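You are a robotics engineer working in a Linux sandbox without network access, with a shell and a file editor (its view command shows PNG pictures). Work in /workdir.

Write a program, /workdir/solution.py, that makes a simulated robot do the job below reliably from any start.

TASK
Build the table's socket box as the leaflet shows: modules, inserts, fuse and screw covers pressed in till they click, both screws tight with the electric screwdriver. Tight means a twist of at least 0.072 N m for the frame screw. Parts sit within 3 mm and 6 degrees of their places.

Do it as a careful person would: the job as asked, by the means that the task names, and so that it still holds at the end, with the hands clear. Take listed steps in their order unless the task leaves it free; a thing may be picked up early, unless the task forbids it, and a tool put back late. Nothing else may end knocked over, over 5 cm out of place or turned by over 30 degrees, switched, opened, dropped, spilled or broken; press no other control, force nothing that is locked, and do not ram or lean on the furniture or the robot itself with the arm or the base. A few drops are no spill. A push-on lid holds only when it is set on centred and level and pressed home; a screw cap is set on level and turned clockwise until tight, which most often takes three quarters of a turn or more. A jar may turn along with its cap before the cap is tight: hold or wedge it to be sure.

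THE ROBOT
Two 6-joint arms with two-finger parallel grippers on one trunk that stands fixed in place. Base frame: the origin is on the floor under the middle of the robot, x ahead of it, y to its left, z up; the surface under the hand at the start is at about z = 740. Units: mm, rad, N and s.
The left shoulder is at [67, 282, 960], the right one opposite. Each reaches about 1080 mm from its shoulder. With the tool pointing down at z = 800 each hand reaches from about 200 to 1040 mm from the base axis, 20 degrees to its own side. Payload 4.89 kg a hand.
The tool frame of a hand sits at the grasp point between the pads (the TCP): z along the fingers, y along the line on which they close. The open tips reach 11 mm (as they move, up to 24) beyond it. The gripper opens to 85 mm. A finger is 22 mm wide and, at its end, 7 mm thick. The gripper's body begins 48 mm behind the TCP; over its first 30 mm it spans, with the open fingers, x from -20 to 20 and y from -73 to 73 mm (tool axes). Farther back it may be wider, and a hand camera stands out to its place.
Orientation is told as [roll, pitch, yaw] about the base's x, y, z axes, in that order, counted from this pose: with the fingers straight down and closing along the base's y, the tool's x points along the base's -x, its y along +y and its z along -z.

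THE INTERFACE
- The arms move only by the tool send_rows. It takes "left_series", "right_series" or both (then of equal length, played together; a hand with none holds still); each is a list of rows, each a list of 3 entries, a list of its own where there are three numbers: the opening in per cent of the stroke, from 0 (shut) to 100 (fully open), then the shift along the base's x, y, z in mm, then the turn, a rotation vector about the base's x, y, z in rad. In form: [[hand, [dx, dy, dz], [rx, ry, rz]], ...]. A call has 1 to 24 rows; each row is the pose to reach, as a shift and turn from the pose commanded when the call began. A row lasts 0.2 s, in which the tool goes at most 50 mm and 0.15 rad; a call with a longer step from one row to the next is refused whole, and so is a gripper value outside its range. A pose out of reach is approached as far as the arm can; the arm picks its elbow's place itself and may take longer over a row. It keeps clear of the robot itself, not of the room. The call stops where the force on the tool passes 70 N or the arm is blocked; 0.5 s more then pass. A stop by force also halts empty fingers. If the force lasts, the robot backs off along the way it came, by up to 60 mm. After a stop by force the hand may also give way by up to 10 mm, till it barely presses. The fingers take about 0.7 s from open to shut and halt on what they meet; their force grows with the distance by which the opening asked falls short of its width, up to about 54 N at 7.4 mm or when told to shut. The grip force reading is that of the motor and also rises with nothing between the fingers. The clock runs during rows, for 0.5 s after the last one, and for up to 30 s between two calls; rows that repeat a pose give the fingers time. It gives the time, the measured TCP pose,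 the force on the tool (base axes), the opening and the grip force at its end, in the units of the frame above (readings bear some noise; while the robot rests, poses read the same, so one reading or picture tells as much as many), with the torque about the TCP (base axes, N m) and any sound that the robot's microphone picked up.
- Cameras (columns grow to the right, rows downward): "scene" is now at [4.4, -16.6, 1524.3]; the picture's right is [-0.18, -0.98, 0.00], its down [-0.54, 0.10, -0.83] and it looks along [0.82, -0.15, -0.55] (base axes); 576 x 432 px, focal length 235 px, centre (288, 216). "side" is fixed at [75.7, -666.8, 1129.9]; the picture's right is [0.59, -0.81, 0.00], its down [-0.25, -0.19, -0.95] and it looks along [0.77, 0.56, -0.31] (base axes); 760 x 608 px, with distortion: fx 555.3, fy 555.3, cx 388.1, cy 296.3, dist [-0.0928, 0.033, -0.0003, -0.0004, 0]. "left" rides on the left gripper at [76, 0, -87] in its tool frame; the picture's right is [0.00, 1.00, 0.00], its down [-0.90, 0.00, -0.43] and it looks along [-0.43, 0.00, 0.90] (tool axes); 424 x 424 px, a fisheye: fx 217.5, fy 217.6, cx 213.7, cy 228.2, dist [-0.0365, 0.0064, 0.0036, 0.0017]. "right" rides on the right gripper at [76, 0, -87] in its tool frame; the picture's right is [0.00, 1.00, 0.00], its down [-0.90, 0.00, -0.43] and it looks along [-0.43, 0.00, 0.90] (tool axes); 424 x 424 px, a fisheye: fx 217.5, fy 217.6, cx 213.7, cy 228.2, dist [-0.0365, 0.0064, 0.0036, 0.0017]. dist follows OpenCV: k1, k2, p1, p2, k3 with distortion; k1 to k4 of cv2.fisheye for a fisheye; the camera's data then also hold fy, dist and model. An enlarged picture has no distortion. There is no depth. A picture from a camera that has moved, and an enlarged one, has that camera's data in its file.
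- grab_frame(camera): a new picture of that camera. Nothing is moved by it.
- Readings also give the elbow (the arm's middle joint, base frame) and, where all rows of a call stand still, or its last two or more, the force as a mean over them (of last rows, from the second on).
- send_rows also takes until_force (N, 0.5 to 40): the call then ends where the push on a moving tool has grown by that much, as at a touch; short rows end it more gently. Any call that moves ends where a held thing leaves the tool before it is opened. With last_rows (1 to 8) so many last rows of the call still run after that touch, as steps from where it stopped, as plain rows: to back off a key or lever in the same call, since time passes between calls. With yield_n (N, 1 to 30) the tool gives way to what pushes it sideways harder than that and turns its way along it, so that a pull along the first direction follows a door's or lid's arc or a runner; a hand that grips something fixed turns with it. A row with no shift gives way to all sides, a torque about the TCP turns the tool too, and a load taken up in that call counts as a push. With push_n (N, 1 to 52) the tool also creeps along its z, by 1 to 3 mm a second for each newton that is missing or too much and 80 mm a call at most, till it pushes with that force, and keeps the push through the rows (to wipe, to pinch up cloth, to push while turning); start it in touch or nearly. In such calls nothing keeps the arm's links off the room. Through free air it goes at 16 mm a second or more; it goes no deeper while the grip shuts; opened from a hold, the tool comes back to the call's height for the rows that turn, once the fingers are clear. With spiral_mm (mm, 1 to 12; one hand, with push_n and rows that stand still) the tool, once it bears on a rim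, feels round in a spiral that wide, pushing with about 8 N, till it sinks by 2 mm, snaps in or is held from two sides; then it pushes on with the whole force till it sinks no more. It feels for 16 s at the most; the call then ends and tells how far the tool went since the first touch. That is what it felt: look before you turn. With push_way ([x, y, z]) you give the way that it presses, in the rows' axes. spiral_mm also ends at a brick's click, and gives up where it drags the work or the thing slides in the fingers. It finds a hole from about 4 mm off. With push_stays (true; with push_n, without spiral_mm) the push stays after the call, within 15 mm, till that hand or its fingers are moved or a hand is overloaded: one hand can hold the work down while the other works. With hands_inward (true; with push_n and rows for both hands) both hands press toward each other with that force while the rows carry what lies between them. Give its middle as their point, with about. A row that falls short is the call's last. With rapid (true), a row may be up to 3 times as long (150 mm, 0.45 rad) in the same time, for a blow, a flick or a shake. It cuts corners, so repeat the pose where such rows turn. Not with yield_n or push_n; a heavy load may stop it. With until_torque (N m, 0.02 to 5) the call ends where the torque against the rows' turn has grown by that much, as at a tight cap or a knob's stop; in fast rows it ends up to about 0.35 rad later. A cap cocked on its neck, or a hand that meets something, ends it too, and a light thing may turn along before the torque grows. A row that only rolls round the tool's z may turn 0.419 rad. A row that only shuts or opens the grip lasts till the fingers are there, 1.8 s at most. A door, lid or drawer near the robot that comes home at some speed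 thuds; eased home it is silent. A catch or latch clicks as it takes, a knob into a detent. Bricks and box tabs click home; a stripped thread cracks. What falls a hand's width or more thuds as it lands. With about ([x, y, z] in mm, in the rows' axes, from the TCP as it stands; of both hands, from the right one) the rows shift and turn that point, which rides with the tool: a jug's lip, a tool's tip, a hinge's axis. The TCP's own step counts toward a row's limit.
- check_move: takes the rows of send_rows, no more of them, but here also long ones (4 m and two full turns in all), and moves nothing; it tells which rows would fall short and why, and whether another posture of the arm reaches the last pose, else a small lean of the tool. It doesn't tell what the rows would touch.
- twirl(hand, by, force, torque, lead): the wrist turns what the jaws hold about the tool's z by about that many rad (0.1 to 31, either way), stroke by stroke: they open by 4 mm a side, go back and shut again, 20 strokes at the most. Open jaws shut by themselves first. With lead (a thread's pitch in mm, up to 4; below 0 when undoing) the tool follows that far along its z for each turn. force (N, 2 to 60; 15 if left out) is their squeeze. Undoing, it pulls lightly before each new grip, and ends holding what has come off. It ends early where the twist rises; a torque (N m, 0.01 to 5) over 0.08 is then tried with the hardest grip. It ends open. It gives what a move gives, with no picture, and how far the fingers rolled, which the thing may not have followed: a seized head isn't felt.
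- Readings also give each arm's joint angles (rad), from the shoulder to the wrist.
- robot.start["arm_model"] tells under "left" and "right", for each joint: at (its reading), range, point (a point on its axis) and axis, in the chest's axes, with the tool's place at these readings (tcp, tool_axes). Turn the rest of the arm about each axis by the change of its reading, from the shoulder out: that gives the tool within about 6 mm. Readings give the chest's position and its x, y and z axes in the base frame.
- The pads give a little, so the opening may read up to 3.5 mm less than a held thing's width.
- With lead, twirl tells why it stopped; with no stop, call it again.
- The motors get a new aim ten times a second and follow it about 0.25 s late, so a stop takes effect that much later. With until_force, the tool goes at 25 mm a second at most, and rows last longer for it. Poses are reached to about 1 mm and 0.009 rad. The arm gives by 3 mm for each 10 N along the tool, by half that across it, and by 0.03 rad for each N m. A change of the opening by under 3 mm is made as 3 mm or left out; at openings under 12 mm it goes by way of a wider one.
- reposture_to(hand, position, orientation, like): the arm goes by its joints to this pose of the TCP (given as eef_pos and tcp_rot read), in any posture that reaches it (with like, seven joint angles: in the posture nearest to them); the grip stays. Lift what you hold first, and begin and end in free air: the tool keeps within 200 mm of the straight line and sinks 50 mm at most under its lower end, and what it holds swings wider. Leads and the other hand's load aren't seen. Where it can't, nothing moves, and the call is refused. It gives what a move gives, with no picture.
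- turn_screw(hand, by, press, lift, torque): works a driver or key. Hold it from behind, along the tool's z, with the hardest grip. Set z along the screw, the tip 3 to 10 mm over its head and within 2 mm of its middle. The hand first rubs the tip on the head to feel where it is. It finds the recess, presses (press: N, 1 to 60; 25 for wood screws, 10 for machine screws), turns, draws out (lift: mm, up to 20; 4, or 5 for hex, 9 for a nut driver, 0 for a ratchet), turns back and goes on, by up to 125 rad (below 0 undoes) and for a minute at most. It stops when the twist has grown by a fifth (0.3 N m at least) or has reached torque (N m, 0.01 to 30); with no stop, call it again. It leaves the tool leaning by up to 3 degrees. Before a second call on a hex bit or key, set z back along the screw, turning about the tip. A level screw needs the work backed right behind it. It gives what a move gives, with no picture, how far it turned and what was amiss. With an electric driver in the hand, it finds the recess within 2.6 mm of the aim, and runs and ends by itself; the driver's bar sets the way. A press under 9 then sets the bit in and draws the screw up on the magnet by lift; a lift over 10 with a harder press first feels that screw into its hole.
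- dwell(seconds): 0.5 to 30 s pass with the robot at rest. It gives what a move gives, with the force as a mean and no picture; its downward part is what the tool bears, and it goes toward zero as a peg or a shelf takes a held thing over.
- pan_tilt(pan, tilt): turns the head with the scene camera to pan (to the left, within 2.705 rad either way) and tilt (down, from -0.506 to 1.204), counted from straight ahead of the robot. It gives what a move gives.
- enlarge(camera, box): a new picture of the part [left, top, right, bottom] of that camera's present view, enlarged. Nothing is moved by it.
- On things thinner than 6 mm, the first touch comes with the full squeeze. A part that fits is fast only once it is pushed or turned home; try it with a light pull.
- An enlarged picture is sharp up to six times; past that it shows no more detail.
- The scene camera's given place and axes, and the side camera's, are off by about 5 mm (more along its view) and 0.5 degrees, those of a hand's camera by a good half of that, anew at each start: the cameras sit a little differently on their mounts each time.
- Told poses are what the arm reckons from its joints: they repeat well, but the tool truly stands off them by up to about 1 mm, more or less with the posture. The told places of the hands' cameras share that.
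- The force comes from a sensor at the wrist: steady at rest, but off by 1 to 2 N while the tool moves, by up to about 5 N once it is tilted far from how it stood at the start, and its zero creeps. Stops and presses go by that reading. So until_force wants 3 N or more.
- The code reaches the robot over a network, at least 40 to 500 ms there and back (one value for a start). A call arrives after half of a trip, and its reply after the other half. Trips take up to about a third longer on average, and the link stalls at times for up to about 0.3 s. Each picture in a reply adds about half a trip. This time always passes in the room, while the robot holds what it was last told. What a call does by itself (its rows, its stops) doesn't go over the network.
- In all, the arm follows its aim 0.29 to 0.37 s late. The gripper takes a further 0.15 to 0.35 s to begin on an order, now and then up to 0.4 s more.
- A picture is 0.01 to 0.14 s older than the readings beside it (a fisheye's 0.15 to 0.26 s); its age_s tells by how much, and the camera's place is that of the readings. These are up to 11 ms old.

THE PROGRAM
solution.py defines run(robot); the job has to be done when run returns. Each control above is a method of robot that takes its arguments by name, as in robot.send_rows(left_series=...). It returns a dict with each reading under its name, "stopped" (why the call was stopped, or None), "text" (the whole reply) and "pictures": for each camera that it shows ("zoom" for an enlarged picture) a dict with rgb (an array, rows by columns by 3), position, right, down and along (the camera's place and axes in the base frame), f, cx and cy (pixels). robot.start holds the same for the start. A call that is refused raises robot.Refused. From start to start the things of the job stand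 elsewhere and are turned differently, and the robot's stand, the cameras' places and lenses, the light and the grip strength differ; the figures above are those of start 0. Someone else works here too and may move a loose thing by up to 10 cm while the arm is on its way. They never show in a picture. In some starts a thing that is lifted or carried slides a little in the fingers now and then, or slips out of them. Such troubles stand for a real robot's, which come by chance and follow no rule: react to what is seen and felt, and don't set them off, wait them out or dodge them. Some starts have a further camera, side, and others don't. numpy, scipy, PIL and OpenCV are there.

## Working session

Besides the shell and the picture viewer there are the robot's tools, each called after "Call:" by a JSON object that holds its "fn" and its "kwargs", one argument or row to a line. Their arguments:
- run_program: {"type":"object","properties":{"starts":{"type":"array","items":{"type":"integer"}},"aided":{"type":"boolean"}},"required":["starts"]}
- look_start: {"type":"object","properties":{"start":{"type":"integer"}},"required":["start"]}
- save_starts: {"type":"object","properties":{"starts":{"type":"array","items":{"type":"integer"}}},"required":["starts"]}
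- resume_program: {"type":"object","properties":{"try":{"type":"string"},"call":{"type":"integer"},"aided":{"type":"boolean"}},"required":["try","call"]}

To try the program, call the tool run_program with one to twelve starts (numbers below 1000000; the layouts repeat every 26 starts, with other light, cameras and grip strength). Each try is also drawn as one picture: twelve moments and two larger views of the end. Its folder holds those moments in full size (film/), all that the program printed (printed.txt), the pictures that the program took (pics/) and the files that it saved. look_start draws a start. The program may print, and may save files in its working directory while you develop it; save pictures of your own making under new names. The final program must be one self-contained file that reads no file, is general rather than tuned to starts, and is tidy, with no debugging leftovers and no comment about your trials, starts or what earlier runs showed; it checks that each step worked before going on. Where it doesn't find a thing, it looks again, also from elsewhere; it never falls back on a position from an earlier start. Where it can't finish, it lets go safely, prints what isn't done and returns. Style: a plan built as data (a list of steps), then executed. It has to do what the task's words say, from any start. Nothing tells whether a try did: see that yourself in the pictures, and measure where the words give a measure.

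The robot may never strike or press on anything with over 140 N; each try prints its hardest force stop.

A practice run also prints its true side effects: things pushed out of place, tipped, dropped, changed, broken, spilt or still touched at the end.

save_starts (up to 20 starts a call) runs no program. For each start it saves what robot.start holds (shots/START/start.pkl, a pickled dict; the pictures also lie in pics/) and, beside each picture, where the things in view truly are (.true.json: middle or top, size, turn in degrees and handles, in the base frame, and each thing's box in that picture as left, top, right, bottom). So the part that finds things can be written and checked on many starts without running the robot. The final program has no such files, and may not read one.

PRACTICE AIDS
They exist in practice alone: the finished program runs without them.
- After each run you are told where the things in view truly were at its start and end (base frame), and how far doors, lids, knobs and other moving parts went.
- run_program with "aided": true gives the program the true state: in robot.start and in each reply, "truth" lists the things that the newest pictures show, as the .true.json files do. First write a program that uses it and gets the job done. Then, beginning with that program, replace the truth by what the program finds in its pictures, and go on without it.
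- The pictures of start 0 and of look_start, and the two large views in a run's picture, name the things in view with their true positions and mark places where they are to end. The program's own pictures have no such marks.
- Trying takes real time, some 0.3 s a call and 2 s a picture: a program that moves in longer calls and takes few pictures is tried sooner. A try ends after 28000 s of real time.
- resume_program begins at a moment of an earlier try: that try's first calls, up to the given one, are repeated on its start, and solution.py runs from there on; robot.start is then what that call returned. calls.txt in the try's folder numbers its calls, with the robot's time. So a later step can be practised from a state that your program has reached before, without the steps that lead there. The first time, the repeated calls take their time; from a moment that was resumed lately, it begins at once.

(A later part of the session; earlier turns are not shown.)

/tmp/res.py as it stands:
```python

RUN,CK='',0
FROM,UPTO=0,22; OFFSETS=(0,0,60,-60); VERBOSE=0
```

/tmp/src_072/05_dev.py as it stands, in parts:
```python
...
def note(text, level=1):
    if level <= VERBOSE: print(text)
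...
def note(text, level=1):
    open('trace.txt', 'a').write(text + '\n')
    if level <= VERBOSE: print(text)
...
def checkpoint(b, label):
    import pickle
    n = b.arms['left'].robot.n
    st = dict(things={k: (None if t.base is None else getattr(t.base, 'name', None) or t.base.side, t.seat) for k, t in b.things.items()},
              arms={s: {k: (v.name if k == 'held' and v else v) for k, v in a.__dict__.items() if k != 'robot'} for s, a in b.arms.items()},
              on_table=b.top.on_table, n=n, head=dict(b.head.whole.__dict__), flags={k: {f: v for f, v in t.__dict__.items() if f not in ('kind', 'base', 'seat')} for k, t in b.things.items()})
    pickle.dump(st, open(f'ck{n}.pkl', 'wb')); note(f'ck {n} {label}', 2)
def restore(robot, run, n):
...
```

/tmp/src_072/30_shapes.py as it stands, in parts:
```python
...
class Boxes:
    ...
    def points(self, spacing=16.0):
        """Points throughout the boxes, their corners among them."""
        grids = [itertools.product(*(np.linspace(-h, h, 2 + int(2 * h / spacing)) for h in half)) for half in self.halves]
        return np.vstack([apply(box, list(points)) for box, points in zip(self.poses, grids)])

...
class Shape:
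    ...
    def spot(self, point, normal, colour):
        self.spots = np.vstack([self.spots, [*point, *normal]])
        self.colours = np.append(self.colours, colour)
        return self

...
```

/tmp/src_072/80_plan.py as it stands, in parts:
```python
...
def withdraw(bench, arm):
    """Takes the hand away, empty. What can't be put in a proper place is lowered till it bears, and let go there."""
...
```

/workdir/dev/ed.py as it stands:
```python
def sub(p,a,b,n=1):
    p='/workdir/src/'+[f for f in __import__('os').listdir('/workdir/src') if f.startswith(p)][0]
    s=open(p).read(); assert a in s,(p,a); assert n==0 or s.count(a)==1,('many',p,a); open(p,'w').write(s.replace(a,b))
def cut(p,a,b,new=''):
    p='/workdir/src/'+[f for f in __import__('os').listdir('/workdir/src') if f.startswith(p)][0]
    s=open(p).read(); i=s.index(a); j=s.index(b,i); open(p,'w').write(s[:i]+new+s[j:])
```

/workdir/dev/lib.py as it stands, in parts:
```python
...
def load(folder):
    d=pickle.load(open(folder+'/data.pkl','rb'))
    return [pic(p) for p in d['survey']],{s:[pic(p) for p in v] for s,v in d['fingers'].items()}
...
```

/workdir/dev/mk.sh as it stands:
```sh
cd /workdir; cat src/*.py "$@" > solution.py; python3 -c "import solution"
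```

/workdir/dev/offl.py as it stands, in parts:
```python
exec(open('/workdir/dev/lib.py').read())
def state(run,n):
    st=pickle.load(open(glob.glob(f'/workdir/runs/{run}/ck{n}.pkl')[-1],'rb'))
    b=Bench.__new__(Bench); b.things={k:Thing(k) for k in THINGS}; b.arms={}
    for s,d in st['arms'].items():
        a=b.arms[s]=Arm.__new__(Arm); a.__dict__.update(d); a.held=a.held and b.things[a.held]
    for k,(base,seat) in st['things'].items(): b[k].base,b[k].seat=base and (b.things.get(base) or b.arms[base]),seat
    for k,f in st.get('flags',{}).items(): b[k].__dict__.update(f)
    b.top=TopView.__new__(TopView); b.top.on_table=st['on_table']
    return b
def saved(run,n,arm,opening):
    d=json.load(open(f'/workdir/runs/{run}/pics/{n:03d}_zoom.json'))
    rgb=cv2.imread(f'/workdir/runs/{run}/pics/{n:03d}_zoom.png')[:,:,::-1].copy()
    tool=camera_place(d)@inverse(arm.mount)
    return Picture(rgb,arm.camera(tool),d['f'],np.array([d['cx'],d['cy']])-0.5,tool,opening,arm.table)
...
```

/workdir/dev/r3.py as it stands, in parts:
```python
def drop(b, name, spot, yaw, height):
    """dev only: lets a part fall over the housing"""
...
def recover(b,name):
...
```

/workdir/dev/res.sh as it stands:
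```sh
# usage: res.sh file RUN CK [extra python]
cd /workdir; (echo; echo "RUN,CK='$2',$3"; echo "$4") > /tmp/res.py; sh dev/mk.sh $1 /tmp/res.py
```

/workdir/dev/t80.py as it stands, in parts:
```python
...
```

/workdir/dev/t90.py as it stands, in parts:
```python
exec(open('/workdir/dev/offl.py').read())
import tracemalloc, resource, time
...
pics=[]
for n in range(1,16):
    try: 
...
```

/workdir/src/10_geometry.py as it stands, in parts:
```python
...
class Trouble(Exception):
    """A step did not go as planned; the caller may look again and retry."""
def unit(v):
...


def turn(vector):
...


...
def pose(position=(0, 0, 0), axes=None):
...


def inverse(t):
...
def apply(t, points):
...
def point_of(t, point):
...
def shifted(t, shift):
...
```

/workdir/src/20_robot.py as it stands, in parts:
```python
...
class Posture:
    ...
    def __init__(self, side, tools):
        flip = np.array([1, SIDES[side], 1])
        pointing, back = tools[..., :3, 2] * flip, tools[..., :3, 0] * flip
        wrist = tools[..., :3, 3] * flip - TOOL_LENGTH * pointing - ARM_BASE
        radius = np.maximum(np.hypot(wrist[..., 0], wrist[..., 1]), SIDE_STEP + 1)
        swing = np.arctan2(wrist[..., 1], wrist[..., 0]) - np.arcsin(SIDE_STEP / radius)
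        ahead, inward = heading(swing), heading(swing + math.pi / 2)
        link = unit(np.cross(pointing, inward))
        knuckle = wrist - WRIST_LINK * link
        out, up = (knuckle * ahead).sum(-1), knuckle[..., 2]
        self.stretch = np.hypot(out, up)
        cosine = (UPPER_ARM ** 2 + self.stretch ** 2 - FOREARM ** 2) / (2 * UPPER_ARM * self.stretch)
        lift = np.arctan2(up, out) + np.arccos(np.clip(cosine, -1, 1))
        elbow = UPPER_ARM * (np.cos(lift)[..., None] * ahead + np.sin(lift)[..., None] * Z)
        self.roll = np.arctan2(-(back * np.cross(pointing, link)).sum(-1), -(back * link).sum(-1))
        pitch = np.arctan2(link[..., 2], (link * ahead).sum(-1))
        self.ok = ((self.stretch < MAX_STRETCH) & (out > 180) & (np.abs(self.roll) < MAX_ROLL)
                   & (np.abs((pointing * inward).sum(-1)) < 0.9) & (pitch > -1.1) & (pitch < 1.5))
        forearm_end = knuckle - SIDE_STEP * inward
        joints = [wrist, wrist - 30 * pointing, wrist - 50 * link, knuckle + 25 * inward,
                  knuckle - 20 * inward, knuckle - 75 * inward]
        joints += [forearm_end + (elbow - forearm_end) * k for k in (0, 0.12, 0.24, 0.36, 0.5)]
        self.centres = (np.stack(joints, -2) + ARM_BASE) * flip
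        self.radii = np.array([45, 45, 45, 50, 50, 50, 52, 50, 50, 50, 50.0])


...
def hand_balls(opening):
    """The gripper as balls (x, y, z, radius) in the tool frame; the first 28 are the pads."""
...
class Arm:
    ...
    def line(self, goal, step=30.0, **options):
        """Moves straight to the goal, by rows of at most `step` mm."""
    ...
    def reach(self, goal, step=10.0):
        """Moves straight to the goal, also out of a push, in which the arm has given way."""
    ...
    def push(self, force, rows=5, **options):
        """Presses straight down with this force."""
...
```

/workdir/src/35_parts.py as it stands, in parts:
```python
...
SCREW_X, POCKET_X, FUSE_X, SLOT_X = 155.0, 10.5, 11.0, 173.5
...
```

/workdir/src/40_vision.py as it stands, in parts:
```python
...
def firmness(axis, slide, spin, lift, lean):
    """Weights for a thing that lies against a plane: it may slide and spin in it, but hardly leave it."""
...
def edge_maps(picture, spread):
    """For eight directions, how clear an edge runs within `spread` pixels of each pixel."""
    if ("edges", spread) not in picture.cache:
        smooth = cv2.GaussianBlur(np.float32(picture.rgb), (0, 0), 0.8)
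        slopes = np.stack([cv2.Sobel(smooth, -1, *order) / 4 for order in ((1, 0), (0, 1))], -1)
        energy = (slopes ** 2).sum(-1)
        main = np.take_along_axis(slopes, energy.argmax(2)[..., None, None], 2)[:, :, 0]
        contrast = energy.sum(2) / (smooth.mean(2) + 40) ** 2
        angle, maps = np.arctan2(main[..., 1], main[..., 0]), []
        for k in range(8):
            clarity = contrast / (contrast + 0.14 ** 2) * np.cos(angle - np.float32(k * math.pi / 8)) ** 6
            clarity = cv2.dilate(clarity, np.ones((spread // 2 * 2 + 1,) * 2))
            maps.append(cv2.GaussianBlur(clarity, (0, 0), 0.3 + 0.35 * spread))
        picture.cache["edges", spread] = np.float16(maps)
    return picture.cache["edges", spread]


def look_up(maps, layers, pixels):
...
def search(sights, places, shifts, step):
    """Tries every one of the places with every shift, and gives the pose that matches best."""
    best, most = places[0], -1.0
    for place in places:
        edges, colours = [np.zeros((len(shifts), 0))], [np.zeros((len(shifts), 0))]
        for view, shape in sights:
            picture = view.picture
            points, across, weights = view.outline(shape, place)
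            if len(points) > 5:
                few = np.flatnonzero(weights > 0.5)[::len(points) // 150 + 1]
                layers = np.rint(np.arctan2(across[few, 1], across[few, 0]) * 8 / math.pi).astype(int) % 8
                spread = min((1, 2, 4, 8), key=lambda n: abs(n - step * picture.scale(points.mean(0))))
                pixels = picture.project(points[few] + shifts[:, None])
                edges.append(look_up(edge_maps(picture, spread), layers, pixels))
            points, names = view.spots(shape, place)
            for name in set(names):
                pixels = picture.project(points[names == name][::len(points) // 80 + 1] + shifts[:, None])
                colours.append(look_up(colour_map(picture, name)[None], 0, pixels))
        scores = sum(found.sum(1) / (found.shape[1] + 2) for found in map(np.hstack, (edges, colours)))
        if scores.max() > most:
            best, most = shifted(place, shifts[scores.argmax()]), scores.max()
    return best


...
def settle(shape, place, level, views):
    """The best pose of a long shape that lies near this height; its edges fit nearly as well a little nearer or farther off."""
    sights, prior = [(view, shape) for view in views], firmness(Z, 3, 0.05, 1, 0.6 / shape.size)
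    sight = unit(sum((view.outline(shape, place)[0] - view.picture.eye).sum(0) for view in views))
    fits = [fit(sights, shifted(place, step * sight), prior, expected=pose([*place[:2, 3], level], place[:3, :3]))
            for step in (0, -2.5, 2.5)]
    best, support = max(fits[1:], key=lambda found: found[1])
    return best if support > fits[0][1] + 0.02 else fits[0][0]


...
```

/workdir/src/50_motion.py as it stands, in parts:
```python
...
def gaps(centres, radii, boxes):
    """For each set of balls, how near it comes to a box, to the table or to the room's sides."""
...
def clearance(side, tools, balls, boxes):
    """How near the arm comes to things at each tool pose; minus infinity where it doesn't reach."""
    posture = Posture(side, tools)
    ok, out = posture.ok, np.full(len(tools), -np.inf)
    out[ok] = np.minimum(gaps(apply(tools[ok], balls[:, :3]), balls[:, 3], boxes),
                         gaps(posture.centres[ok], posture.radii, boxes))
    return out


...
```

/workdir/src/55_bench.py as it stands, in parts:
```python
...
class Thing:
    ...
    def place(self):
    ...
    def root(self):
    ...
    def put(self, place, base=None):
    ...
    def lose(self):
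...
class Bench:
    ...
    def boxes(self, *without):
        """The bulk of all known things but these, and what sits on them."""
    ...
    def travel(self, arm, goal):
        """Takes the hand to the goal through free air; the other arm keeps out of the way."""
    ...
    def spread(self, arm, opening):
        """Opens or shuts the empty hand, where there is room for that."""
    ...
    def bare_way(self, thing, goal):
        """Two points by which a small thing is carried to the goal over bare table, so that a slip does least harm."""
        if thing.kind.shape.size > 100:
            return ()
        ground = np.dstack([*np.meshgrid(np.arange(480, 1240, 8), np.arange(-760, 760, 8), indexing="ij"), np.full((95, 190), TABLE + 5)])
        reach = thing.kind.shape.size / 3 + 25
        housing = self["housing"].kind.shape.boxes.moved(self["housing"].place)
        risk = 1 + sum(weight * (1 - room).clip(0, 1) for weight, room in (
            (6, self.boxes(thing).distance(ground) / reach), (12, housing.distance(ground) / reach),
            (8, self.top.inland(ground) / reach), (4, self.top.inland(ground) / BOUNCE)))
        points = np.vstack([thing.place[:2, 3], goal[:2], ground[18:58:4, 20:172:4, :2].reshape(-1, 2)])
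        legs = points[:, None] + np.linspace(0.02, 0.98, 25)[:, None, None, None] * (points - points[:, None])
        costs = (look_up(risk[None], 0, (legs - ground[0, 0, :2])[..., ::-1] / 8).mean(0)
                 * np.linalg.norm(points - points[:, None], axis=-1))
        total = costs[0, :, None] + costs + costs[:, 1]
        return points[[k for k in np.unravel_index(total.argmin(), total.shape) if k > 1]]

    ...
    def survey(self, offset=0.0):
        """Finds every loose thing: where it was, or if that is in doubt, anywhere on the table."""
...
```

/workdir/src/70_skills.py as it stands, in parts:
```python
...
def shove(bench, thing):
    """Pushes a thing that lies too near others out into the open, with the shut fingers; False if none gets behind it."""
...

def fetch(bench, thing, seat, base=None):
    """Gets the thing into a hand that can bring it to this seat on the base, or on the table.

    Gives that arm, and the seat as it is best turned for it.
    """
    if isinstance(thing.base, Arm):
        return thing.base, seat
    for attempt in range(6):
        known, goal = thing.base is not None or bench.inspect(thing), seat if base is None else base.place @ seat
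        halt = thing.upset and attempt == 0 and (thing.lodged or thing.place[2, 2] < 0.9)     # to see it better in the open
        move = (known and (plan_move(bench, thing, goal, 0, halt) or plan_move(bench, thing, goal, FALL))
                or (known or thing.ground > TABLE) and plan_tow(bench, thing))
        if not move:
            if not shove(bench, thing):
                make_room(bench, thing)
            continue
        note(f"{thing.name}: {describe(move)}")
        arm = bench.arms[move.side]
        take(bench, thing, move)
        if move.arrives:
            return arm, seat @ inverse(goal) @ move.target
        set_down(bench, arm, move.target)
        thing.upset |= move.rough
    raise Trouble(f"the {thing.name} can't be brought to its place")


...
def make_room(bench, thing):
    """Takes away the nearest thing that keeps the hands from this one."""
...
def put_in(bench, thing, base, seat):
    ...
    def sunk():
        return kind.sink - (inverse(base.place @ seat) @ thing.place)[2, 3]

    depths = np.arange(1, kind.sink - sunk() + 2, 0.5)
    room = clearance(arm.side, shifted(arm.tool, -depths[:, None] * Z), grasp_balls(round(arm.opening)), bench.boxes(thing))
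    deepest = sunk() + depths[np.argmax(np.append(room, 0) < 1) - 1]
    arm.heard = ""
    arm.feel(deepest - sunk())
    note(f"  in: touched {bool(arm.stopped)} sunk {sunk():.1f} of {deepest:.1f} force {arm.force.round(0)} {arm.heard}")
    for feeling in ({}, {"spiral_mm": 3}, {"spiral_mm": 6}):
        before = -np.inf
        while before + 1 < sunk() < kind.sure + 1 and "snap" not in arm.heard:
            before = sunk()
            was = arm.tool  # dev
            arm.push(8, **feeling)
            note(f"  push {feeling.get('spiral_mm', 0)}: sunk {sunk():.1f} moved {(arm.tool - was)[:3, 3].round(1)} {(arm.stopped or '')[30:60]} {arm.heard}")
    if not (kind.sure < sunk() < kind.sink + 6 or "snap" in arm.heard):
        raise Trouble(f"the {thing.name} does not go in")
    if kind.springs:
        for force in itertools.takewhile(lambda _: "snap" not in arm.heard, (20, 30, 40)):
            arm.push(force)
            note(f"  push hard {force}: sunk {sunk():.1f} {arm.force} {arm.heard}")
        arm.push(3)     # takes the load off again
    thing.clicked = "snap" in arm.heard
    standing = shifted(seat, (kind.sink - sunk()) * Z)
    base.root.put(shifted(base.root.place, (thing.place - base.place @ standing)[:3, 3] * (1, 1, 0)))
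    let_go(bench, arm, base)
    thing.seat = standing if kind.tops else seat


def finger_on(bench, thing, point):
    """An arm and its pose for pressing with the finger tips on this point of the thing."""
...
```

View /workdir/pics/m.png

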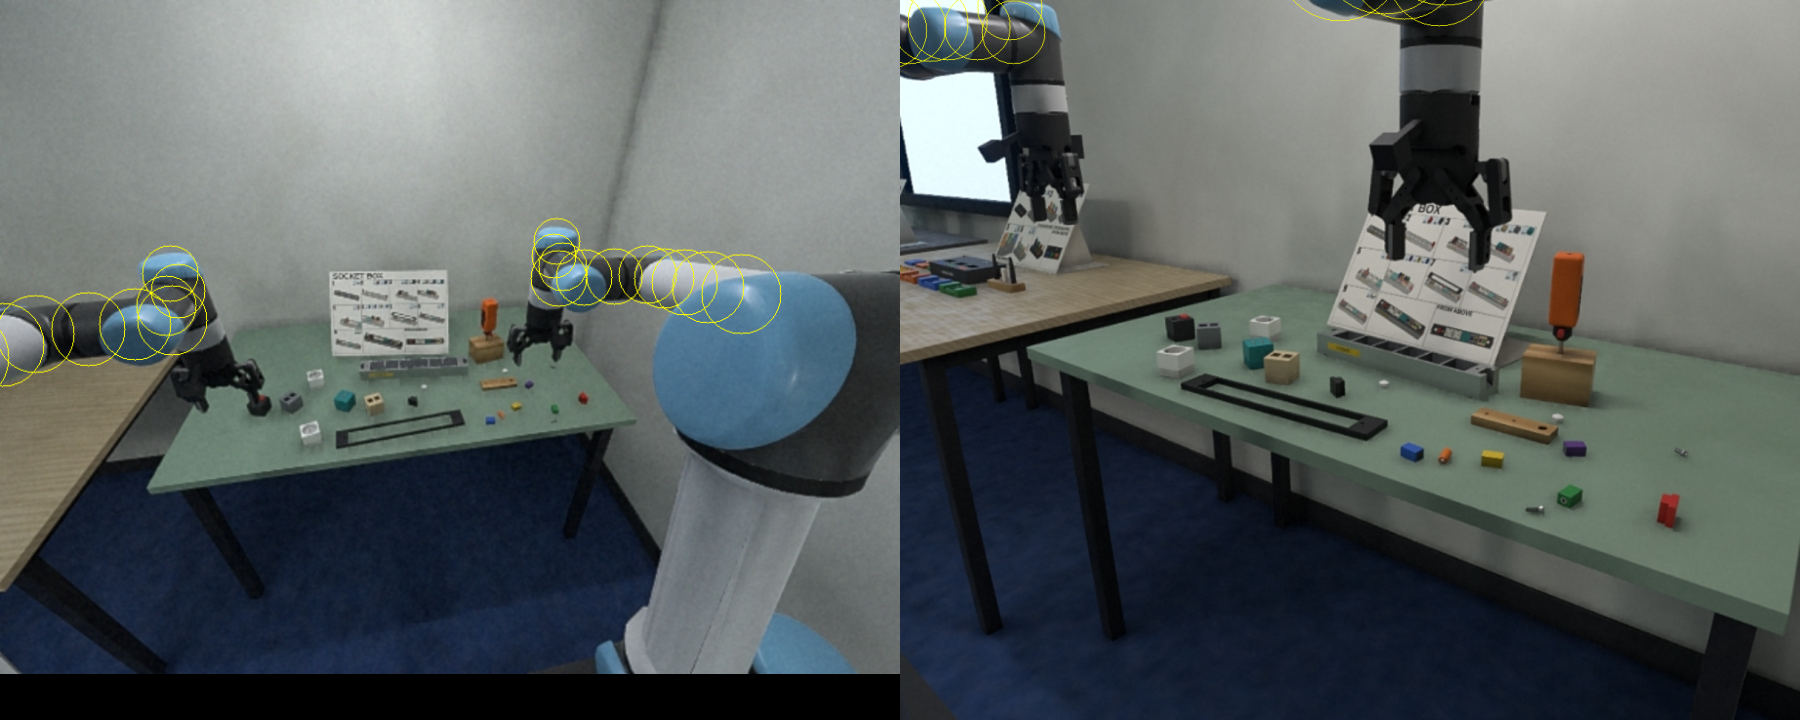

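```bash
cd /workdir; python3 - <<'E'
exec(open('/workdir/dev/ed.py').read())
sub('20','[45, 45, 45, 50, 50, 50, 52, 50, 50, 50, 50.0]','[45, 45, 45, 50, 50, 55, 77, 55, 50, 50, 50.0]')
cut('55','        legs = points[:, None] + np.linspace','        total = costs[0','''        cells, legs = (points - ground[0, 0, :2])[:, ::-1] / 8, np.linalg.norm(points - points[:, None], axis=-1)
        costs = legs * sum(look_up(risk[None], 0, share * cells + (1 - share) * cells[:, None])
                           for share in np.linspace(0.02, 0.98, 25))
''')
sub('50','''    ok, out = posture.ok, np.full(len(tools), -np.inf)
    out[ok] = np.minimum(gaps(apply(tools[ok], balls[:, :3]), balls[:, 3], boxes),
                         gaps(posture.centres[ok], posture.radii, boxes))
''','''    out = np.full(len(tools), -np.inf)
    for some in np.array_split(np.flatnonzero(posture.ok), 1 + posture.ok.sum() // 3000):
        out[some] = np.minimum(gaps(apply(tools[some], balls[:, :3]), balls[:, 3], boxes),
                               gaps(posture.centres[some], posture.radii, boxes))
''')
sub('40','firmness(Z, 3, 0.05, 1, 0.6 / shape.size)','firmness(Z, 3, 0.05, 0.3, 0.6 / shape.size)')
sub('70','''    for feeling in ({}, {"spiral_mm": 3}, {"spiral_mm": 6}):
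''','''    base.root.put(shifted(base.root.place, np.clip(-sunk(), 0, 2.5) * kind.springs * Z))    # the rim is better felt than seen
    for feeling in ({}, {"spiral_mm": 3}, {"spiral_mm": 6}):
''')
cut('70','    if not (kind.sure < sunk() < kind.sink + 6 or "snap" in arm.heard):','    standing = shifted(seat','''    entered = kind.sure < sunk() < kind.sink + 6
    if kind.springs:
        for force in itertools.takewhile(lambda _: "snap" not in arm.heard, (20, 30, 40)):
            arm.push(force)
            note(f"  push hard {force}: sunk {sunk():.1f} {arm.force} {arm.heard}")
        arm.push(3)     # takes the load off again
    thing.clicked = "snap" in arm.heard
    if not (entered or thing.clicked):
        raise Trouble(f"the {thing.name} does not go in")
''')
E
sed -n '/^def put_in/,/^def finger_on/p' src/70_skills.py; sed -i 's/for n in range(1,16)/for n in range(6,34)/' dev/t90.py; python3 dev/t90.py 2>&1 | grep -v Errno
```

```text
def put_in(bench, thing, base, seat):
    """Puts the thing into its place on the base, as far as it goes lightly."""
    kind = thing.kind
    if thing.base is base and not thing.lodged:
        return
    thing.upset |= thing.lodged
    arm, seat = fetch(bench, thing, shifted(seat, (kind.sink - kind.guided) * Z), base)
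    seat = shifted(seat, (kind.guided - kind.sink) * Z)
    (find_hole if thing.name == "driver" else line_up)(bench, arm, base, shifted(seat, (kind.sink + HOVER) * Z))

    def sunk():
        return kind.sink - (inverse(base.place @ seat) @ thing.place)[2, 3]

    depths = np.arange(1, kind.sink - sunk() + 2, 0.5)
    room = clearance(arm.side, shifted(arm.tool, -depths[:, None] * Z), grasp_balls(round(arm.opening)), bench.boxes(thing))
    deepest = sunk() + depths[np.argmax(np.append(room, 0) < 1) - 1]
    arm.heard = ""
    arm.feel(deepest - sunk())
    note(f"  in: touched {bool(arm.stopped)} sunk {sunk():.1f} of {deepest:.1f} force {arm.force.round(0)} {arm.heard}")
    base.root.put(shifted(base.root.place, np.clip(-sunk(), 0, 2.5) * kind.springs * Z))    # the rim is better felt than seen
    for feeling in ({}, {"spiral_mm": 3}, {"spiral_mm": 6}):
        before = -np.inf
        while before + 1 < sunk() < kind.sure + 1 and "snap" not in arm.heard:
            before = sunk()
            was = arm.tool  # dev
            arm.push(8, **feeling)
            note(f"  push {feeling.get('spiral_mm', 0)}: sunk {sunk():.1f} moved {(arm.tool - was)[:3, 3].round(1)} {(arm.stopped or '')[30:60]} {arm.heard}")
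    entered = kind.sure < sunk() < kind.sink + 6
    if kind.springs:
        for force in itertools.takewhile(lambda _: "snap" not in arm.heard, (20, 30, 40)):
            arm.push(force)
            note(f"  push hard {force}: sunk {sunk():.1f} {arm.force} {arm.heard}")
        arm.push(3)     # takes the load off again
    thing.clicked = "snap" in arm.heard
    if not (entered or thing.clicked):
        raise Trouble(f"the {thing.name} does not go in")
    standing = shifted(seat, (kind.sink - sunk()) * Z)
    base.root.put(shifted(base.root.place, (thing.place - base.place @ standing)[:3, 3] * (1, 1, 0)))
    let_go(bench, arm, base)
    thing.seat = standing if kind.tops else seat


def finger_on(bench, thing, point):
base rss 103
bare_way: peak 11 MB kept 0 rss 105 0.2s
plan_move: peak 53 MB kept 0 rss 131 3.1s
plan_move fall: peak 52 MB kept 0 rss 110 8.6s
plan_tow: peak 65 MB kept 1 rss 137 3.0s
plan_move carrier: peak 41 MB kept 0 rss 131 4.2s
viewpoint: peak 1 MB kept 0 rss 131 0.1s
plan_move frame: peak 130 MB kept 0 rss 121 2.5s
plan_tow frame: peak 246 MB kept 0 rss 142 4.1s
13 (424, 424, 3)
survey: peak 234 MB kept 10 rss 200 33.4s
maxrss 369
```

```bash
cd /workdir; python3 - <<'E'
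exec(open('/workdir/dev/ed.py').read())
sub('40','picture.cache["edges", spread] = np.float16(maps)','picture.cache["edges", spread] = np.uint8(255 * np.array(maps))')
sub('40','edges.append(look_up(edge_maps(picture, spread), layers, pixels))','edges.append(look_up(edge_maps(picture, spread), layers, pixels) / 255)')
sub('40','"""For eight directions, how clear an edge runs within `spread` pixels of each pixel."""','"""For eight directions, how clear an edge runs within `spread` pixels of each pixel, from 0 to 255."""')
sub('70','''    base.root.put(shifted(base.root.place, np.clip(-sunk(), 0, 2.5) * kind.springs * Z))    # the rim is better felt than seen
''','''    if kind.springs and sunk() < 0:     # of so shallow a hole, the rim is better felt than seen
        base.root.put(shifted(base.root.place, min(-sunk(), 2.5) * Z))
''')
E
python3 dev/t90.py 2>&1 | tail -3; python3 dev/t80.py 2>&1 | tail -40
```

```text
13 (424, 424, 3)
survey: peak 213 MB kept 10 rss 150 31.1s
maxrss 348
051_start5 beige carrier  [844 186 874] w 0.0 rows [3, 20] row 14 ['beige carrier 0.89 [887. 169. 762.]']
051_start5 green insert via [ 744 -386  794] w 0.0 rows [3, 9] row 8 ['green insert 0.84 [ 752. -443. 748.]']
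051_start5 screw 2  [ 701 -131  844] w 0.0 rows [3, 17] row 7 ['screw 2 0.69 [736. -46. 750.]']
051_start6 grommet  [ 783 -147  835] w 0.0 rows [3, 11] row 9 ['grommet 0.95 [ 764. -170. 753.]']
051_start6 charger  [886 204 871] w 0.0 rows [3, 14] row 4 ['charger 0.93 [887. 229. 762.]']
051_start6 screw 1  [700 125 844] w 0.0 rows [3, 20] row 18 ['screw 1 0.87 [697. 90. 744.]']
051_start8 blue insert  [883 325 841] w 0.0 rows [1, 9, 14] row 7 ['blue insert 0.95 [838. 350. 748.]']
051_start9 inlet  [828 285 858] w 0.0 rows [3, 13] row 13 ['inlet 0.71 [711. 346. 748.]']
052_start17 beige carrier  [887 375 814] w 33.5 rows [3, 5] row 5 ['beige carrier 0.90 [918. 369. 761.]']
052_start17 yellow insert via [ 841 -300  793] w 0.0 rows [3, 16] row 7 ['yellow insert 0.85 [ 882. -312. 748.]']
052_start18 beige carrier  [929 464 814] w 11.2 rows [3, 20] row 16 ['beige carrier 0.82 [951. 490. 762.]']
052_start18 screw 2  [892 202 846] w 0.0 rows [3, 20] row 5 ['screw 2 0.64 [905. 232. 749.]']
052_start25 charger  [720  81 876] w 9.7 rows [3, 20, 20] row 4 ['charger 0.81 [703. 59. 763.]']
057_start18 screw 2 via [903 133 790] w 0.0 rows [3, 20] row 6 ['screw 2 0.84 [872. 77. 744.]']
058_start26 frame  [ 790 -106  842] w 0.0 rows [3, 5] row 5 ['frame 0.89 [740. -10. 746.]']
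058_start30 screw 2  [ 807 -217  845] w 0.0 rows [3, 20] row 11 ['screw 2 0.88 [ 770. -248. 743.]']
058_start37 purple insert  [852 358 833] w 0.0 rows [1, 9] row 8 []
058_start50 blue insert  [779  -6 860] w 0.0 rows [3, 14] row 6 ['fuse 0.76 [745. -38. 746.]', 'blue insert 0.88 [ 766. -105. 748.]']
058_start50 fuse  [705 -92 843] w 0.0 rows [3, 20] row 4 ['fuse 0.83 [ 684. -153. 746.]']
059_start27 screw 2  [708 179 845] w 0.0 rows [3, 20] row 19 ['screw 2 0.73 [651. 135. 750.]']
059_start46 grey carrier  [868  71 872] w 0.0 rows [3, 20] row 14 ['grey carrier 0.86 [881. 83. 763.]']
059_start46 purple insert via [670 216 783] w 0.0 rows [3, 20, 2, 3] row 3 ['purple insert 0.91 [665. 203. 748.]', 'blue insert 0.93 [780. 194. 747.]']
059_start46 purple insert  [737 249 843] w 0.0 rows [3, 19] row 7 ['blue insert 0.93 [780. 194. 747.]', 'purple insert 0.94 [757. 268. 753.]']
065_start54 purple insert  [739 215 843] w 0.0 rows [1, 9, 6] row 6 ['purple insert 0.86 [744. 121. 748.]']
065_start54 yellow insert  [ 646 -163  843] w 0.0 rows [3, 20] row 5 ['yellow insert 0.00 False', 'yellow insert 0.00 False']
065_start55 purple insert  [806 244 861] w 0.0 rows [3, 16] row 10 ['purple insert 0.96 [824. 271. 753.]']
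065_start58 screw 2 via [686 -50 788] w 0.0 rows [3, 20] row 8 ['screw 2 0.82 [688. -43. 744.]']
065_start59 charger  [837 -38 871] w 0.0 rows [3, 8] row 7 ['charger 0.85 [883. 46. 762.]']
065_start59 blue insert  [752 393 841] w 0.0 rows [1, 9, 10] row 8 ['blue insert 0.69 [744. 369. 753.]']
065_start59 screw 2 via [ 706 -283  776] w 0.0 rows [3, 6, 3, 2] row 2 ['screw 2 0.82 [ 704. -283. 744.]']
065_start60 grommet via [ 673 -207  814] w 0.0 rows [3, 20] row 16 ['grommet 0.85 [ 710. -255. 748.]']
065_start60 blue insert via [847 -56 853] w 0.0 rows [3, 16] row 6 ['blue insert 0.88 [ 884. -111. 747.]']
065_start60 grey carrier  [891 136 872] w 29.5 rows [3, 20] row 20 ['grey carrier 0.82 [882. 135. 763.]']
072_start74 blue insert  [766 455 842] w 0.0 rows [3, 20, 8] row 8 ['blue insert 0.64 [ 651. -520. 753.]']
072_start76 blue insert via [ 744 -336  788] w 0.0 rows [3, 20] row 8 ['blue insert 0.86 [ 718. -354. 748.]']
072_start76 beige carrier  [860 293 872] w 34.3 rows [3, 19] row 7 ['beige carrier 0.90 [901. 367. 761.]']
072_start78 frame  [831   0 842] w 0.0 rows [3, 8] row 8 ['frame 0.00 False', 'cover 1 0.75 [1137. 201. 748.]']
075_start87 switch  [912 250 817] w 4.8 rows [3, 20] row 18 ['switch 0.89 [908. 267. 761.]']
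075_start87 grey carrier  [694 369 852] w 12.8 rows [3, 20] row 6 ['grey carrier 0.91 [669. 393. 762.]', 'blue insert 0.92 [763. 282. 753.]']
075_start92 purple insert  [764 314 811] w 0.0 rows [3, 20, 16] row 14 ['purple insert 0.88 [816. 285. 749.]', 'aloft 0.00 False']
```

```bash
cd /workdir; sh dev/res.sh dev/r3.py 069_start63 526 "VERBOSE=0; STEP=14; DROPS=[('frame',(2,3),0.0,8),('frame',(10,-16),0.05,12),('frame',(-25,24),-0.15,12),('frame',(0,0),0.45,12)]"; grep '^ck' runs/069_start63/trace.txt | sed -n '13,16p'
```

```text
ck 495 13 fit in the green insert
ck 526 14 fit in the frame
ck 573 end
```

Call:
{"fn": "resume_program", "kwargs": {
  "try": "runs/069_start63",
  "call": 526,
  "aided": true
}}

```text
start 63: the program ran to its end; ended at 1789 s after 401 calls; force stops 0; side effects: none; picture: runs/076_start63/film.png
truly, at the start (base frame, mm): socket box housing middle [831.0, 51.0, 760.0], turned -92.0 degrees; power inlet middle [995.0, -2.0, 753.0], turned -53.0 degrees; cable grommet middle [662.0, -221.0, 753.0], turned 67.0 degrees; trim frame middle [675.0, 171.0, 745.0], turned 89.0 degrees; switch module middle [965.0, 292.0, 763.0], turned 137.0 degrees; mains module middle [834.0, 276.0, 762.0], turned 95.0 degrees; mains module middle [998.0, 188.0, 762.0], turned 70.0 degrees; charger module middle [927.0, 488.0, 762.0], turned -50.0 degrees; grey jack carrier middle [739.0, 447.0, 762.0], turned -51.0 degrees; beige jack carrier middle [851.0, 367.0, 762.0], turned -85.0 degrees; blue network insert middle [822.0, -369.0, 747.0], turned 34.0 degrees; yellow network insert middle [922.0, -121.0, 747.0], turned -80.0 degrees; purple video insert middle [772.0, -269.0, 747.0], turned 21.0 degrees; green audio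 insert middle [722.0, -71.0, 747.0], turned -39.0 degrees; fuse carrier middle [744.0, -329.0, 746.0], turned -92.0 degrees; frame screw middle [627.0, -117.0, 744.0], turned -164.0 degrees
truly, at the end (base frame, mm): socket box housing middle [831.0, 51.0, 760.0], turned -92.0 degrees; power inlet middle [839.0, 225.0, 767.0], turned 88.0 degrees; cable grommet middle [825.0, -122.0, 767.0], turned -93.0 degrees; trim frame middle [792.0, 38.0, 768.0], turned -92.0 degrees; switch module middle [836.0, 173.0, 771.0], turned -92.0 degrees; mains module middle [832.0, 76.0, 770.0], turned 88.0 degrees; mains module middle [834.0, 124.0, 770.0], turned 88.0 degrees; charger module middle [831.0, 27.0, 770.0], turned -92.0 degrees; grey jack carrier middle [828.0, -22.0, 770.0], turned -92.0 degrees; beige jack carrier middle [827.0, -71.0, 770.0], turned -92.0 degrees; blue network insert middle [829.0, -12.0, 782.0], turned 88.0 degrees; yellow network insert middle [828.0, -33.0, 782.0], turned 87.0 degrees; purple video insert middle [827.0, -61.0, 782.0], turned 88.0 degrees; green audio insert middle [826.0, -82.0, 782.0], turned -93.0 degrees; fuse carrier middle [836.0, 162.0, 784.0], turned -153.0 degrees; frame screw middle [627.0, -117.0, 744.0], turned -164.0 degrees
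DROP frame [835.  49. 804.]
  state [837.  50. 795.] ground 740.0 lodged True
recovered frame [751. 217. 746.]
DROP frame [814.  42. 809.]
  state [791.  38. 767.] ground 740.0 lodged True
recover the frame is not where it was
  state [791.  38. 767.] ground 740.0 lodged True
recover the frame is not where it was
  state [791.  38. 767.] ground 740.0 lodged True
recover the frame is not where it was
  state [791.  37. 767.] ground 740.0 lodged True
recover the frame is not where it was
```

```bash
cd /workdir; grep -v '^      ' runs/076_start63/trace.txt | cut -c1-200
```

```text
ck 526 drop ('frame', (2, 3), 0.0, 8)
  #0 inspect frame 0.86 lead 10.0 [ 0.8 -0.8 -0.8] true-est [0.8 0.2 0.3] tilt 0/0
frame: r w56 0>0 c0.4
  #1 confirm frame 0.85 [ 0.   0.2 -0.8]
  take: touched -1.3 floor 2.1 force [0. 1. 1.]
  take: width 56.0 force [-0.  0.  0.] seat [-0.3  0.5  0.3]
DROP frame [835.  49. 804.]
ck 546 dropped ('frame', (2, 3), 0.0, 8)
found frame 0.00 False
found askew 0.78 [837.  50. 795.] [-0.03 -0.21  0.98]
  state [837.  50. 795.] ground 740.0 lodged True
frame: l w8 0>0 c0.4 via [702. 104.] z1
  #2 confirm frame 0.92 [1.6 0.9 0.3]
  take: touched None floor 56.1 force [ 0. -1. -0.]
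  take: width 4.8 force [ 1. -1. -0.] seat [ 0.   0.3 -0.8]
  #3 held 0.38 [ -3.8  -0.1 -11.2] -0.1 true-est [ 1.4  2.5 -5.1] tilt 1/13
  set down True -11.9
  #4 inspect frame 0.84 lead 10.0 [1.2 4.1 0.4] true-est [-0.4 -1.5 -0.9] tilt 0/0
  #5 round frame 0.81 lead 10.0 [ 1.   2.9 -0.8] true-est [-0.2 -0.3  0.3] tilt 0/0
frame: r w56 0>0 c0.4
  #19 confirm frame 0.86 [-0.9 -0.4 -0.7]
  take: touched -1.5 floor 2.1 force [-0.  1.  1.]
  take: width 56.0 force [-1.  0.  0.] seat [-0.6 -0.8  0.2]
  #20 held 0.82 [-0.7 -0.1 -0.2] -0.1 true-est [0.9 0.7 2.5] tilt 0/0
  set down True -1.9
  #21 inspect frame 0.94 lead 10.0 [ 1.5  0.9 -1.2] true-est [-0.5  0.2  0.7] tilt 0/0
ck 643 drop ('frame', (10, -16), 0.05, 12)
  #22 inspect frame 0.95 lead 10.0 [-0.   0.2 -1.2] true-est [-0.4 -0.1  0.7] tilt 0/0
frame: l w56 0>0 c0.4
  #23 confirm frame 0.86 [-0.6 -0.8 -0.3]
  take: touched -0.7 floor 2.7 force [ 1. -0.  0.]
  take: width 56.0 force [-1. -0.  1.] seat [-0.   0.2 -0.5]
DROP frame [814.  42. 809.]
ck 666 dropped ('frame', (10, -16), 0.05, 12)
found frame 0.00 False
found askew 0.76 [791.  38. 767.] [-0.   -0.92  0.39]
found cover 1 0.92 [737. -47. 745.]
found aloft 0.00 False
found screw 1 0.75 [711.  64. 750.]
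found aloft 0.67 [ 638. -115.  797.]
  state [791.  38. 767.] ground 740.0 lodged True
shove frame left [-28. -28.   0.] cost -1.25
  #24 inspect frame 0.24 lead 3.7 [-6.3 -1.9 -0.9] 
  #25 round frame 0.27 lead 4.0 [34.3  2.1  0.3] 
found frame 0.00 False
found askew 0.77 [791.  38. 767.] [ 0.   -0.92  0.39]
found cover 1 0.93 [737. -47. 745.]
found aloft 0.00 False
found screw 1 0.76 [718.  63. 744.]
found aloft 0.75 [ 638. -115.  798.]
  state [791.  38. 767.] ground 740.0 lodged True
shove frame left [-28. -28.   0.] cost -1.25
  #39 inspect frame 0.27 lead 4.4 [-8.7 -2.7  0.3] 
  #40 round frame 0.31 lead 4.7 [34.6  5.4  0.1] 
found frame 0.00 False
found askew 0.77 [791.  38. 767.] [ 0.01 -0.92  0.39]
found cover 1 0.77 [737. -47. 745.]
found aloft 0.73 [726. -47. 796.]
found screw 1 0.81 [717.  64. 744.]
found aloft 0.63 [1013.  197.  792.]
  state [791.  38. 767.] ground 740.0 lodged True
shove frame left [-28. -28.   0.] cost -1.25
  #54 inspect frame 0.29 lead 4.9 [-10.   -1.7  -0.1] 
  #55 round frame 0.31 lead 4.7 [35.4  5.7  1. ] 
found frame 0.00 False
found askew 0.73 [791.  37. 767.] [ 0.   -0.92  0.39]
found cover 1 0.85 [737. -47. 745.]
found aloft 0.00 False
found screw 1 0.78 [719.  65. 744.]
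found aloft 0.71 [702.  62. 797.]
  state [791.  37. 767.] ground 740.0 lodged True
shove frame left [-28. -28.   0.] cost -1.24
  #69 inspect frame 0.29 lead 4.4 [-9.8 -5.8  0.6] 
  #70 round frame 0.28 lead 4.1 [34.5 14.1 -1. ] 
ck 927 end
```

```bash
cd /workdir; sed -n '/^def frame_shape/,/^def /p' src/35_parts.py; grep -n '25\.7' src/*.py; python3 - <<'E'
exec(open('/workdir/dev/ed.py').read())
sub('70','''def fetch(bench, thing, seat, base=None):''','''def drag_out(bench, frame):
    """Draws the frame away from the housing on which it leans, with the finger tips on its lower bar."""
    bar = min(apply(frame.place, [BAR_Y * Y, -BAR_Y * Y]), key=lambda point: point[2])
    away = unit((bar - frame.place[:3, 3]) * (1, 1, 0))
    arm, tool = finger_on(bench, frame.base, point_of(inverse(frame.base.place), bar + 5 * Z))
    note(f"drag {arm.side} {tool[:3, 3].round()} {tool[:3, 2].round(2)}")
    bench.spread(arm, 0)
    bench.travel(arm, shifted(tool, 3 * Z - 60 * tool[:3, 2]))
    if arm.line(shifted(tool, 3 * Z), 5, until_force=5):
        arm.push(5)
        arm.line(shifted(arm.aim, 50 * away), 3, push_n=5, push_way=[0, 0, -1])
    arm.reach(shifted(arm.aim, 3 * Z - 60 * tool[:3, 2]))
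    frame.lose()


def fetch(bench, thing, seat, base=None):''')
sub('70','''            if not shove(bench, thing):
                make_room(bench, thing)
''','''            if thing.name == "frame" and thing.lodged:
                drag_out(bench, thing)
            elif not shove(bench, thing):
                make_room(bench, thing)
''')
E
grep -n '^SCREW_X\|^BAYS\|^[A-Z_, ]* = ' src/35_parts.py
```

```text
def frame_shape():
    shape = Shape(2.0).prism(rectangle(179, 28), -5.5, 5.5, "black", 0.6)
    window = rectangle(146.5, 23.4)
    shape.mark(window, 5.5, hole=True).rim(window, -5.5, -1, -1)
    for sign in (-1, 1):
        shape.mark(circle(3.25, sign * SCREW_X), 5.5, hole=True)
        shape.solid((-179, sign * 23.4, -5.5), (179, sign * 28, 5.5))
        shape.solid((sign * 146.5, -28, -5.5), (sign * 179, 28, 5.5))
        for x in np.linspace(-140, 140, 40):
            shape.spot((x, sign * 25.6, 5.5), Z, "black")
    return shape


def module_shape(colour):
src/35_parts.py:278:                                     *(Hold(Y, 4.6, (44, y, -5), (66, y, 5), 200) for y in (-25.7, 25.7))),
8:BAYS = 49.0 * (np.arange(6) - 2.5)
9:SCREW_X, POCKET_X, FUSE_X, SLOT_X = 155.0, 10.5, 11.0, 173.5
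10:SCREW_TOP = 9.5     # how high the top of a screw's head is over its middle
11:THREAD = 4.2        # how far a screw goes down as it is tightened
12:RECESS = 2.8        # how deep the driver's bit goes into that
13:CATCH = 3.55        # a loose insert stands higher than this over its own pocket, and lower over another
14:DECALS = {"blue": (3.7, 4.4), "yellow": (3.7, 4.4), "purple": (2.2, 3.0), "green": (2.7, 2.7)}     # a point on each outline
15:LEFT_INSERTS = {"grey carrier": "blue insert", "beige carrier": "purple insert"}
170:BIT = 112.5      # how far the tip of the driver's bit lies under its body
192:UPRIGHT, ON_ITS_BACK, ON_ITS_SIDE = np.eye(3), turn(math.pi / 2 * Y), turn(math.pi / 2 * X)
193:END_FOR_END, SCREW_REST = turn(math.pi * X), turn(math.radians(81) * Y)
194:ANY_SIDE = (UPRIGHT, ON_ITS_BACK, ON_ITS_SIDE, END_FOR_END, ON_ITS_BACK.T, ON_ITS_SIDE.T)
269:KINDS = {
```

```bash
cd /workdir; python3 - <<'E'
exec(open('/workdir/dev/ed.py').read())
sub('70','''    arm.reach(shifted(arm.aim, 3 * Z - 60 * tool[:3, 2]))
    frame.lose()
''','''    arm.reach(shifted(arm.aim, 3 * Z - 60 * tool[:3, 2]))
    frame.lose()
    bench.survey()
''')
sub('35','SCREW_X, POCKET_X, FUSE_X, SLOT_X = 155.0, 10.5, 11.0, 173.5','SCREW_X, POCKET_X, FUSE_X, SLOT_X, BAR_Y = 155.0, 10.5, 11.0, 173.5, 25.7')
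sub('35','for y in (-25.7, 25.7)','for y in (-BAR_Y, BAR_Y)')
sub('35','shape.spot((x, sign * 25.6, 5.5)','shape.spot((x, sign * BAR_Y, 5.5)')
E
cat > /tmp/a.py <<'E'
exec(open('/workdir/dev/offl.py').read())
b=state('076_start63',927); d=pickle.load(open('/workdir/runs/076_start63/d024.pkl','rb'))
f=b['frame']; h=b['housing']
yaw=math.atan2(h.place[1,0],h.place[0,0])
for roll in (-1.17,1.17):
  P=pose([791,38,767],turn(yaw*Z)@turn(roll*X))
  if P[0,2]<0: break
f.put(P,h); print(P)
bar = min(apply(f.place, [BAR_Y * Y, -BAR_Y * Y]), key=lambda point: point[2]); print(bar)
arm,tool=finger_on(b,h,point_of(inverse(h.place), bar + 5 * Z)); print(arm.side,tool)
for k in (0,10,20,40,60): print(clearance(arm.side,shifted(tool,3*Z-k*tool[:3,2])[None],hand_balls(0),b.boxes()))
E
python3 /tmp/a.py
```

```text
[[ -0.04   0.39  -0.92 791.  ]
 [ -1.    -0.02   0.04  38.  ]
 [  0.     0.92   0.39 767.  ]
 [  0.     0.     0.     1.  ]]
[780.98  38.42 743.34]
right [[  0.87  -0.04   0.5  778.03]
 [ -0.04  -1.    -0.02  38.52]
 [  0.5   -0.    -0.87 774.78]
 [  0.     0.     0.     1.  ]]
[2.37]
[7.37]
[10.14]
[16.68]
[33.35]
```

```bash
cd /workdir; cat >> dev/r3.py <<'E'
def run(robot):
    b=restore(robot,RUN,CK)
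    if 'PENDING' in globals() and not recover(b,PENDING): return
    for d in DROPS:
        checkpoint(b,f'drop {d}')
        drop(b,*d)
        checkpoint(b,f'dropped {d}')
        if not recover(b,d[0]): break
    for arm in b.arms.values(): withdraw(b, arm)
    checkpoint(b,'end')
E
sh dev/res.sh dev/r3.py 076_start63 666 "VERBOSE=0; STEP=14; PENDING='frame'; DROPS=[('frame',(-25,-24),-0.12,12),('frame',(0,0),0.45,12),('frame',(15,22),0.03,12)]"; grep -n '^66[5-7] ' runs/076_start63/calls.txt; wc -l runs/076_start63/calls.txt; head -3 runs/076_start63/calls.txt
```

```text
665:665 1274.3 s send_rows
666:666 1276.0 s send_rows
667:667 1277.0 s send_rows
927 runs/076_start63/calls.txt
1 1.1 s send_rows
2 2.1 s send_rows
3 4.0 s send_rows
```

Call:
{"fn": "resume_program", "kwargs": {
  "try": "runs/076_start63",
  "call": 666,
  "aided": true
}}

```text
start 63: the program ran to its end; ended at 1700 s after 200 calls; force stops 0; side effects: tbox frame is still touched; picture: runs/077_start63/film.png
truly, at the start (base frame, mm): socket box housing middle [831.0, 51.0, 760.0], turned -92.0 degrees; power inlet middle [995.0, -2.0, 753.0], turned -53.0 degrees; cable grommet middle [662.0, -221.0, 753.0], turned 67.0 degrees; trim frame middle [675.0, 171.0, 745.0], turned 89.0 degrees; switch module middle [965.0, 292.0, 763.0], turned 137.0 degrees; mains module middle [834.0, 276.0, 762.0], turned 95.0 degrees; mains module middle [998.0, 188.0, 762.0], turned 70.0 degrees; charger module middle [927.0, 488.0, 762.0], turned -50.0 degrees; grey jack carrier middle [739.0, 447.0, 762.0], turned -51.0 degrees; beige jack carrier middle [851.0, 367.0, 762.0], turned -85.0 degrees; blue network insert middle [822.0, -369.0, 747.0], turned 34.0 degrees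; yellow network insert middle [922.0, -121.0, 747.0], turned -80.0 degrees; purple video insert middle [772.0, -269.0, 747.0], turned 21.0 degrees; green audio insert middle [722.0, -71.0, 747.0], turned -39.0 degrees; fuse carrier middle [744.0, -329.0, 746.0], turned -92.0 degrees; frame screw middle [627.0, -117.0, 744.0], turned -164.0 degrees
truly, at the end (base frame, mm): socket box housing middle [831.0, 51.0, 760.0], turned -92.0 degrees; power inlet middle [839.0, 225.0, 767.0], turned 88.0 degrees; cable grommet middle [825.0, -122.0, 767.0], turned -93.0 degrees; trim frame middle [678.0, 117.0, 768.0], turned 84.0 degrees; switch module middle [836.0, 173.0, 771.0], turned -92.0 degrees; mains module middle [832.0, 76.0, 770.0], turned 88.0 degrees; mains module middle [834.0, 124.0, 770.0], turned 88.0 degrees; charger module middle [831.0, 27.0, 770.0], turned -92.0 degrees; grey jack carrier middle [828.0, -22.0, 770.0], turned -92.0 degrees; beige jack carrier middle [827.0, -71.0, 770.0], turned -92.0 degrees; blue network insert middle [829.0, -12.0, 782.0], turned 88.0 degrees; yellow network insert middle [828.0, -33.0, 782.0], turned 87.0 degrees; purple video insert middle [827.0, -61.0, 782.0], turned 88.0 degrees; green audio insert middle [826.0, -82.0, 782.0], turned -93.0 degrees; fuse carrier middle [836.0, 162.0, 784.0], turned -153.0 degrees; frame screw middle [627.0, -118.0, 743.0], turned -107.0 degrees
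  state [791.  37. 767.] ground 740.0 lodged True
recover the fingers missed the frame
  state [774.  39. 802.] ground 740.0 lodged True
recover the fingers missed the frame
  state [779.  36. 788.] ground 740.0 lodged True
recover the fingers missed the frame
  state [786.  37. 769.] ground 740.0 lodged True
recover the left arm did not get through (stopped in row 1 (left hand): the force on the tool changed by as much as was asked; the commanded pose now lies on the row's line, as far along as the tool got)
```

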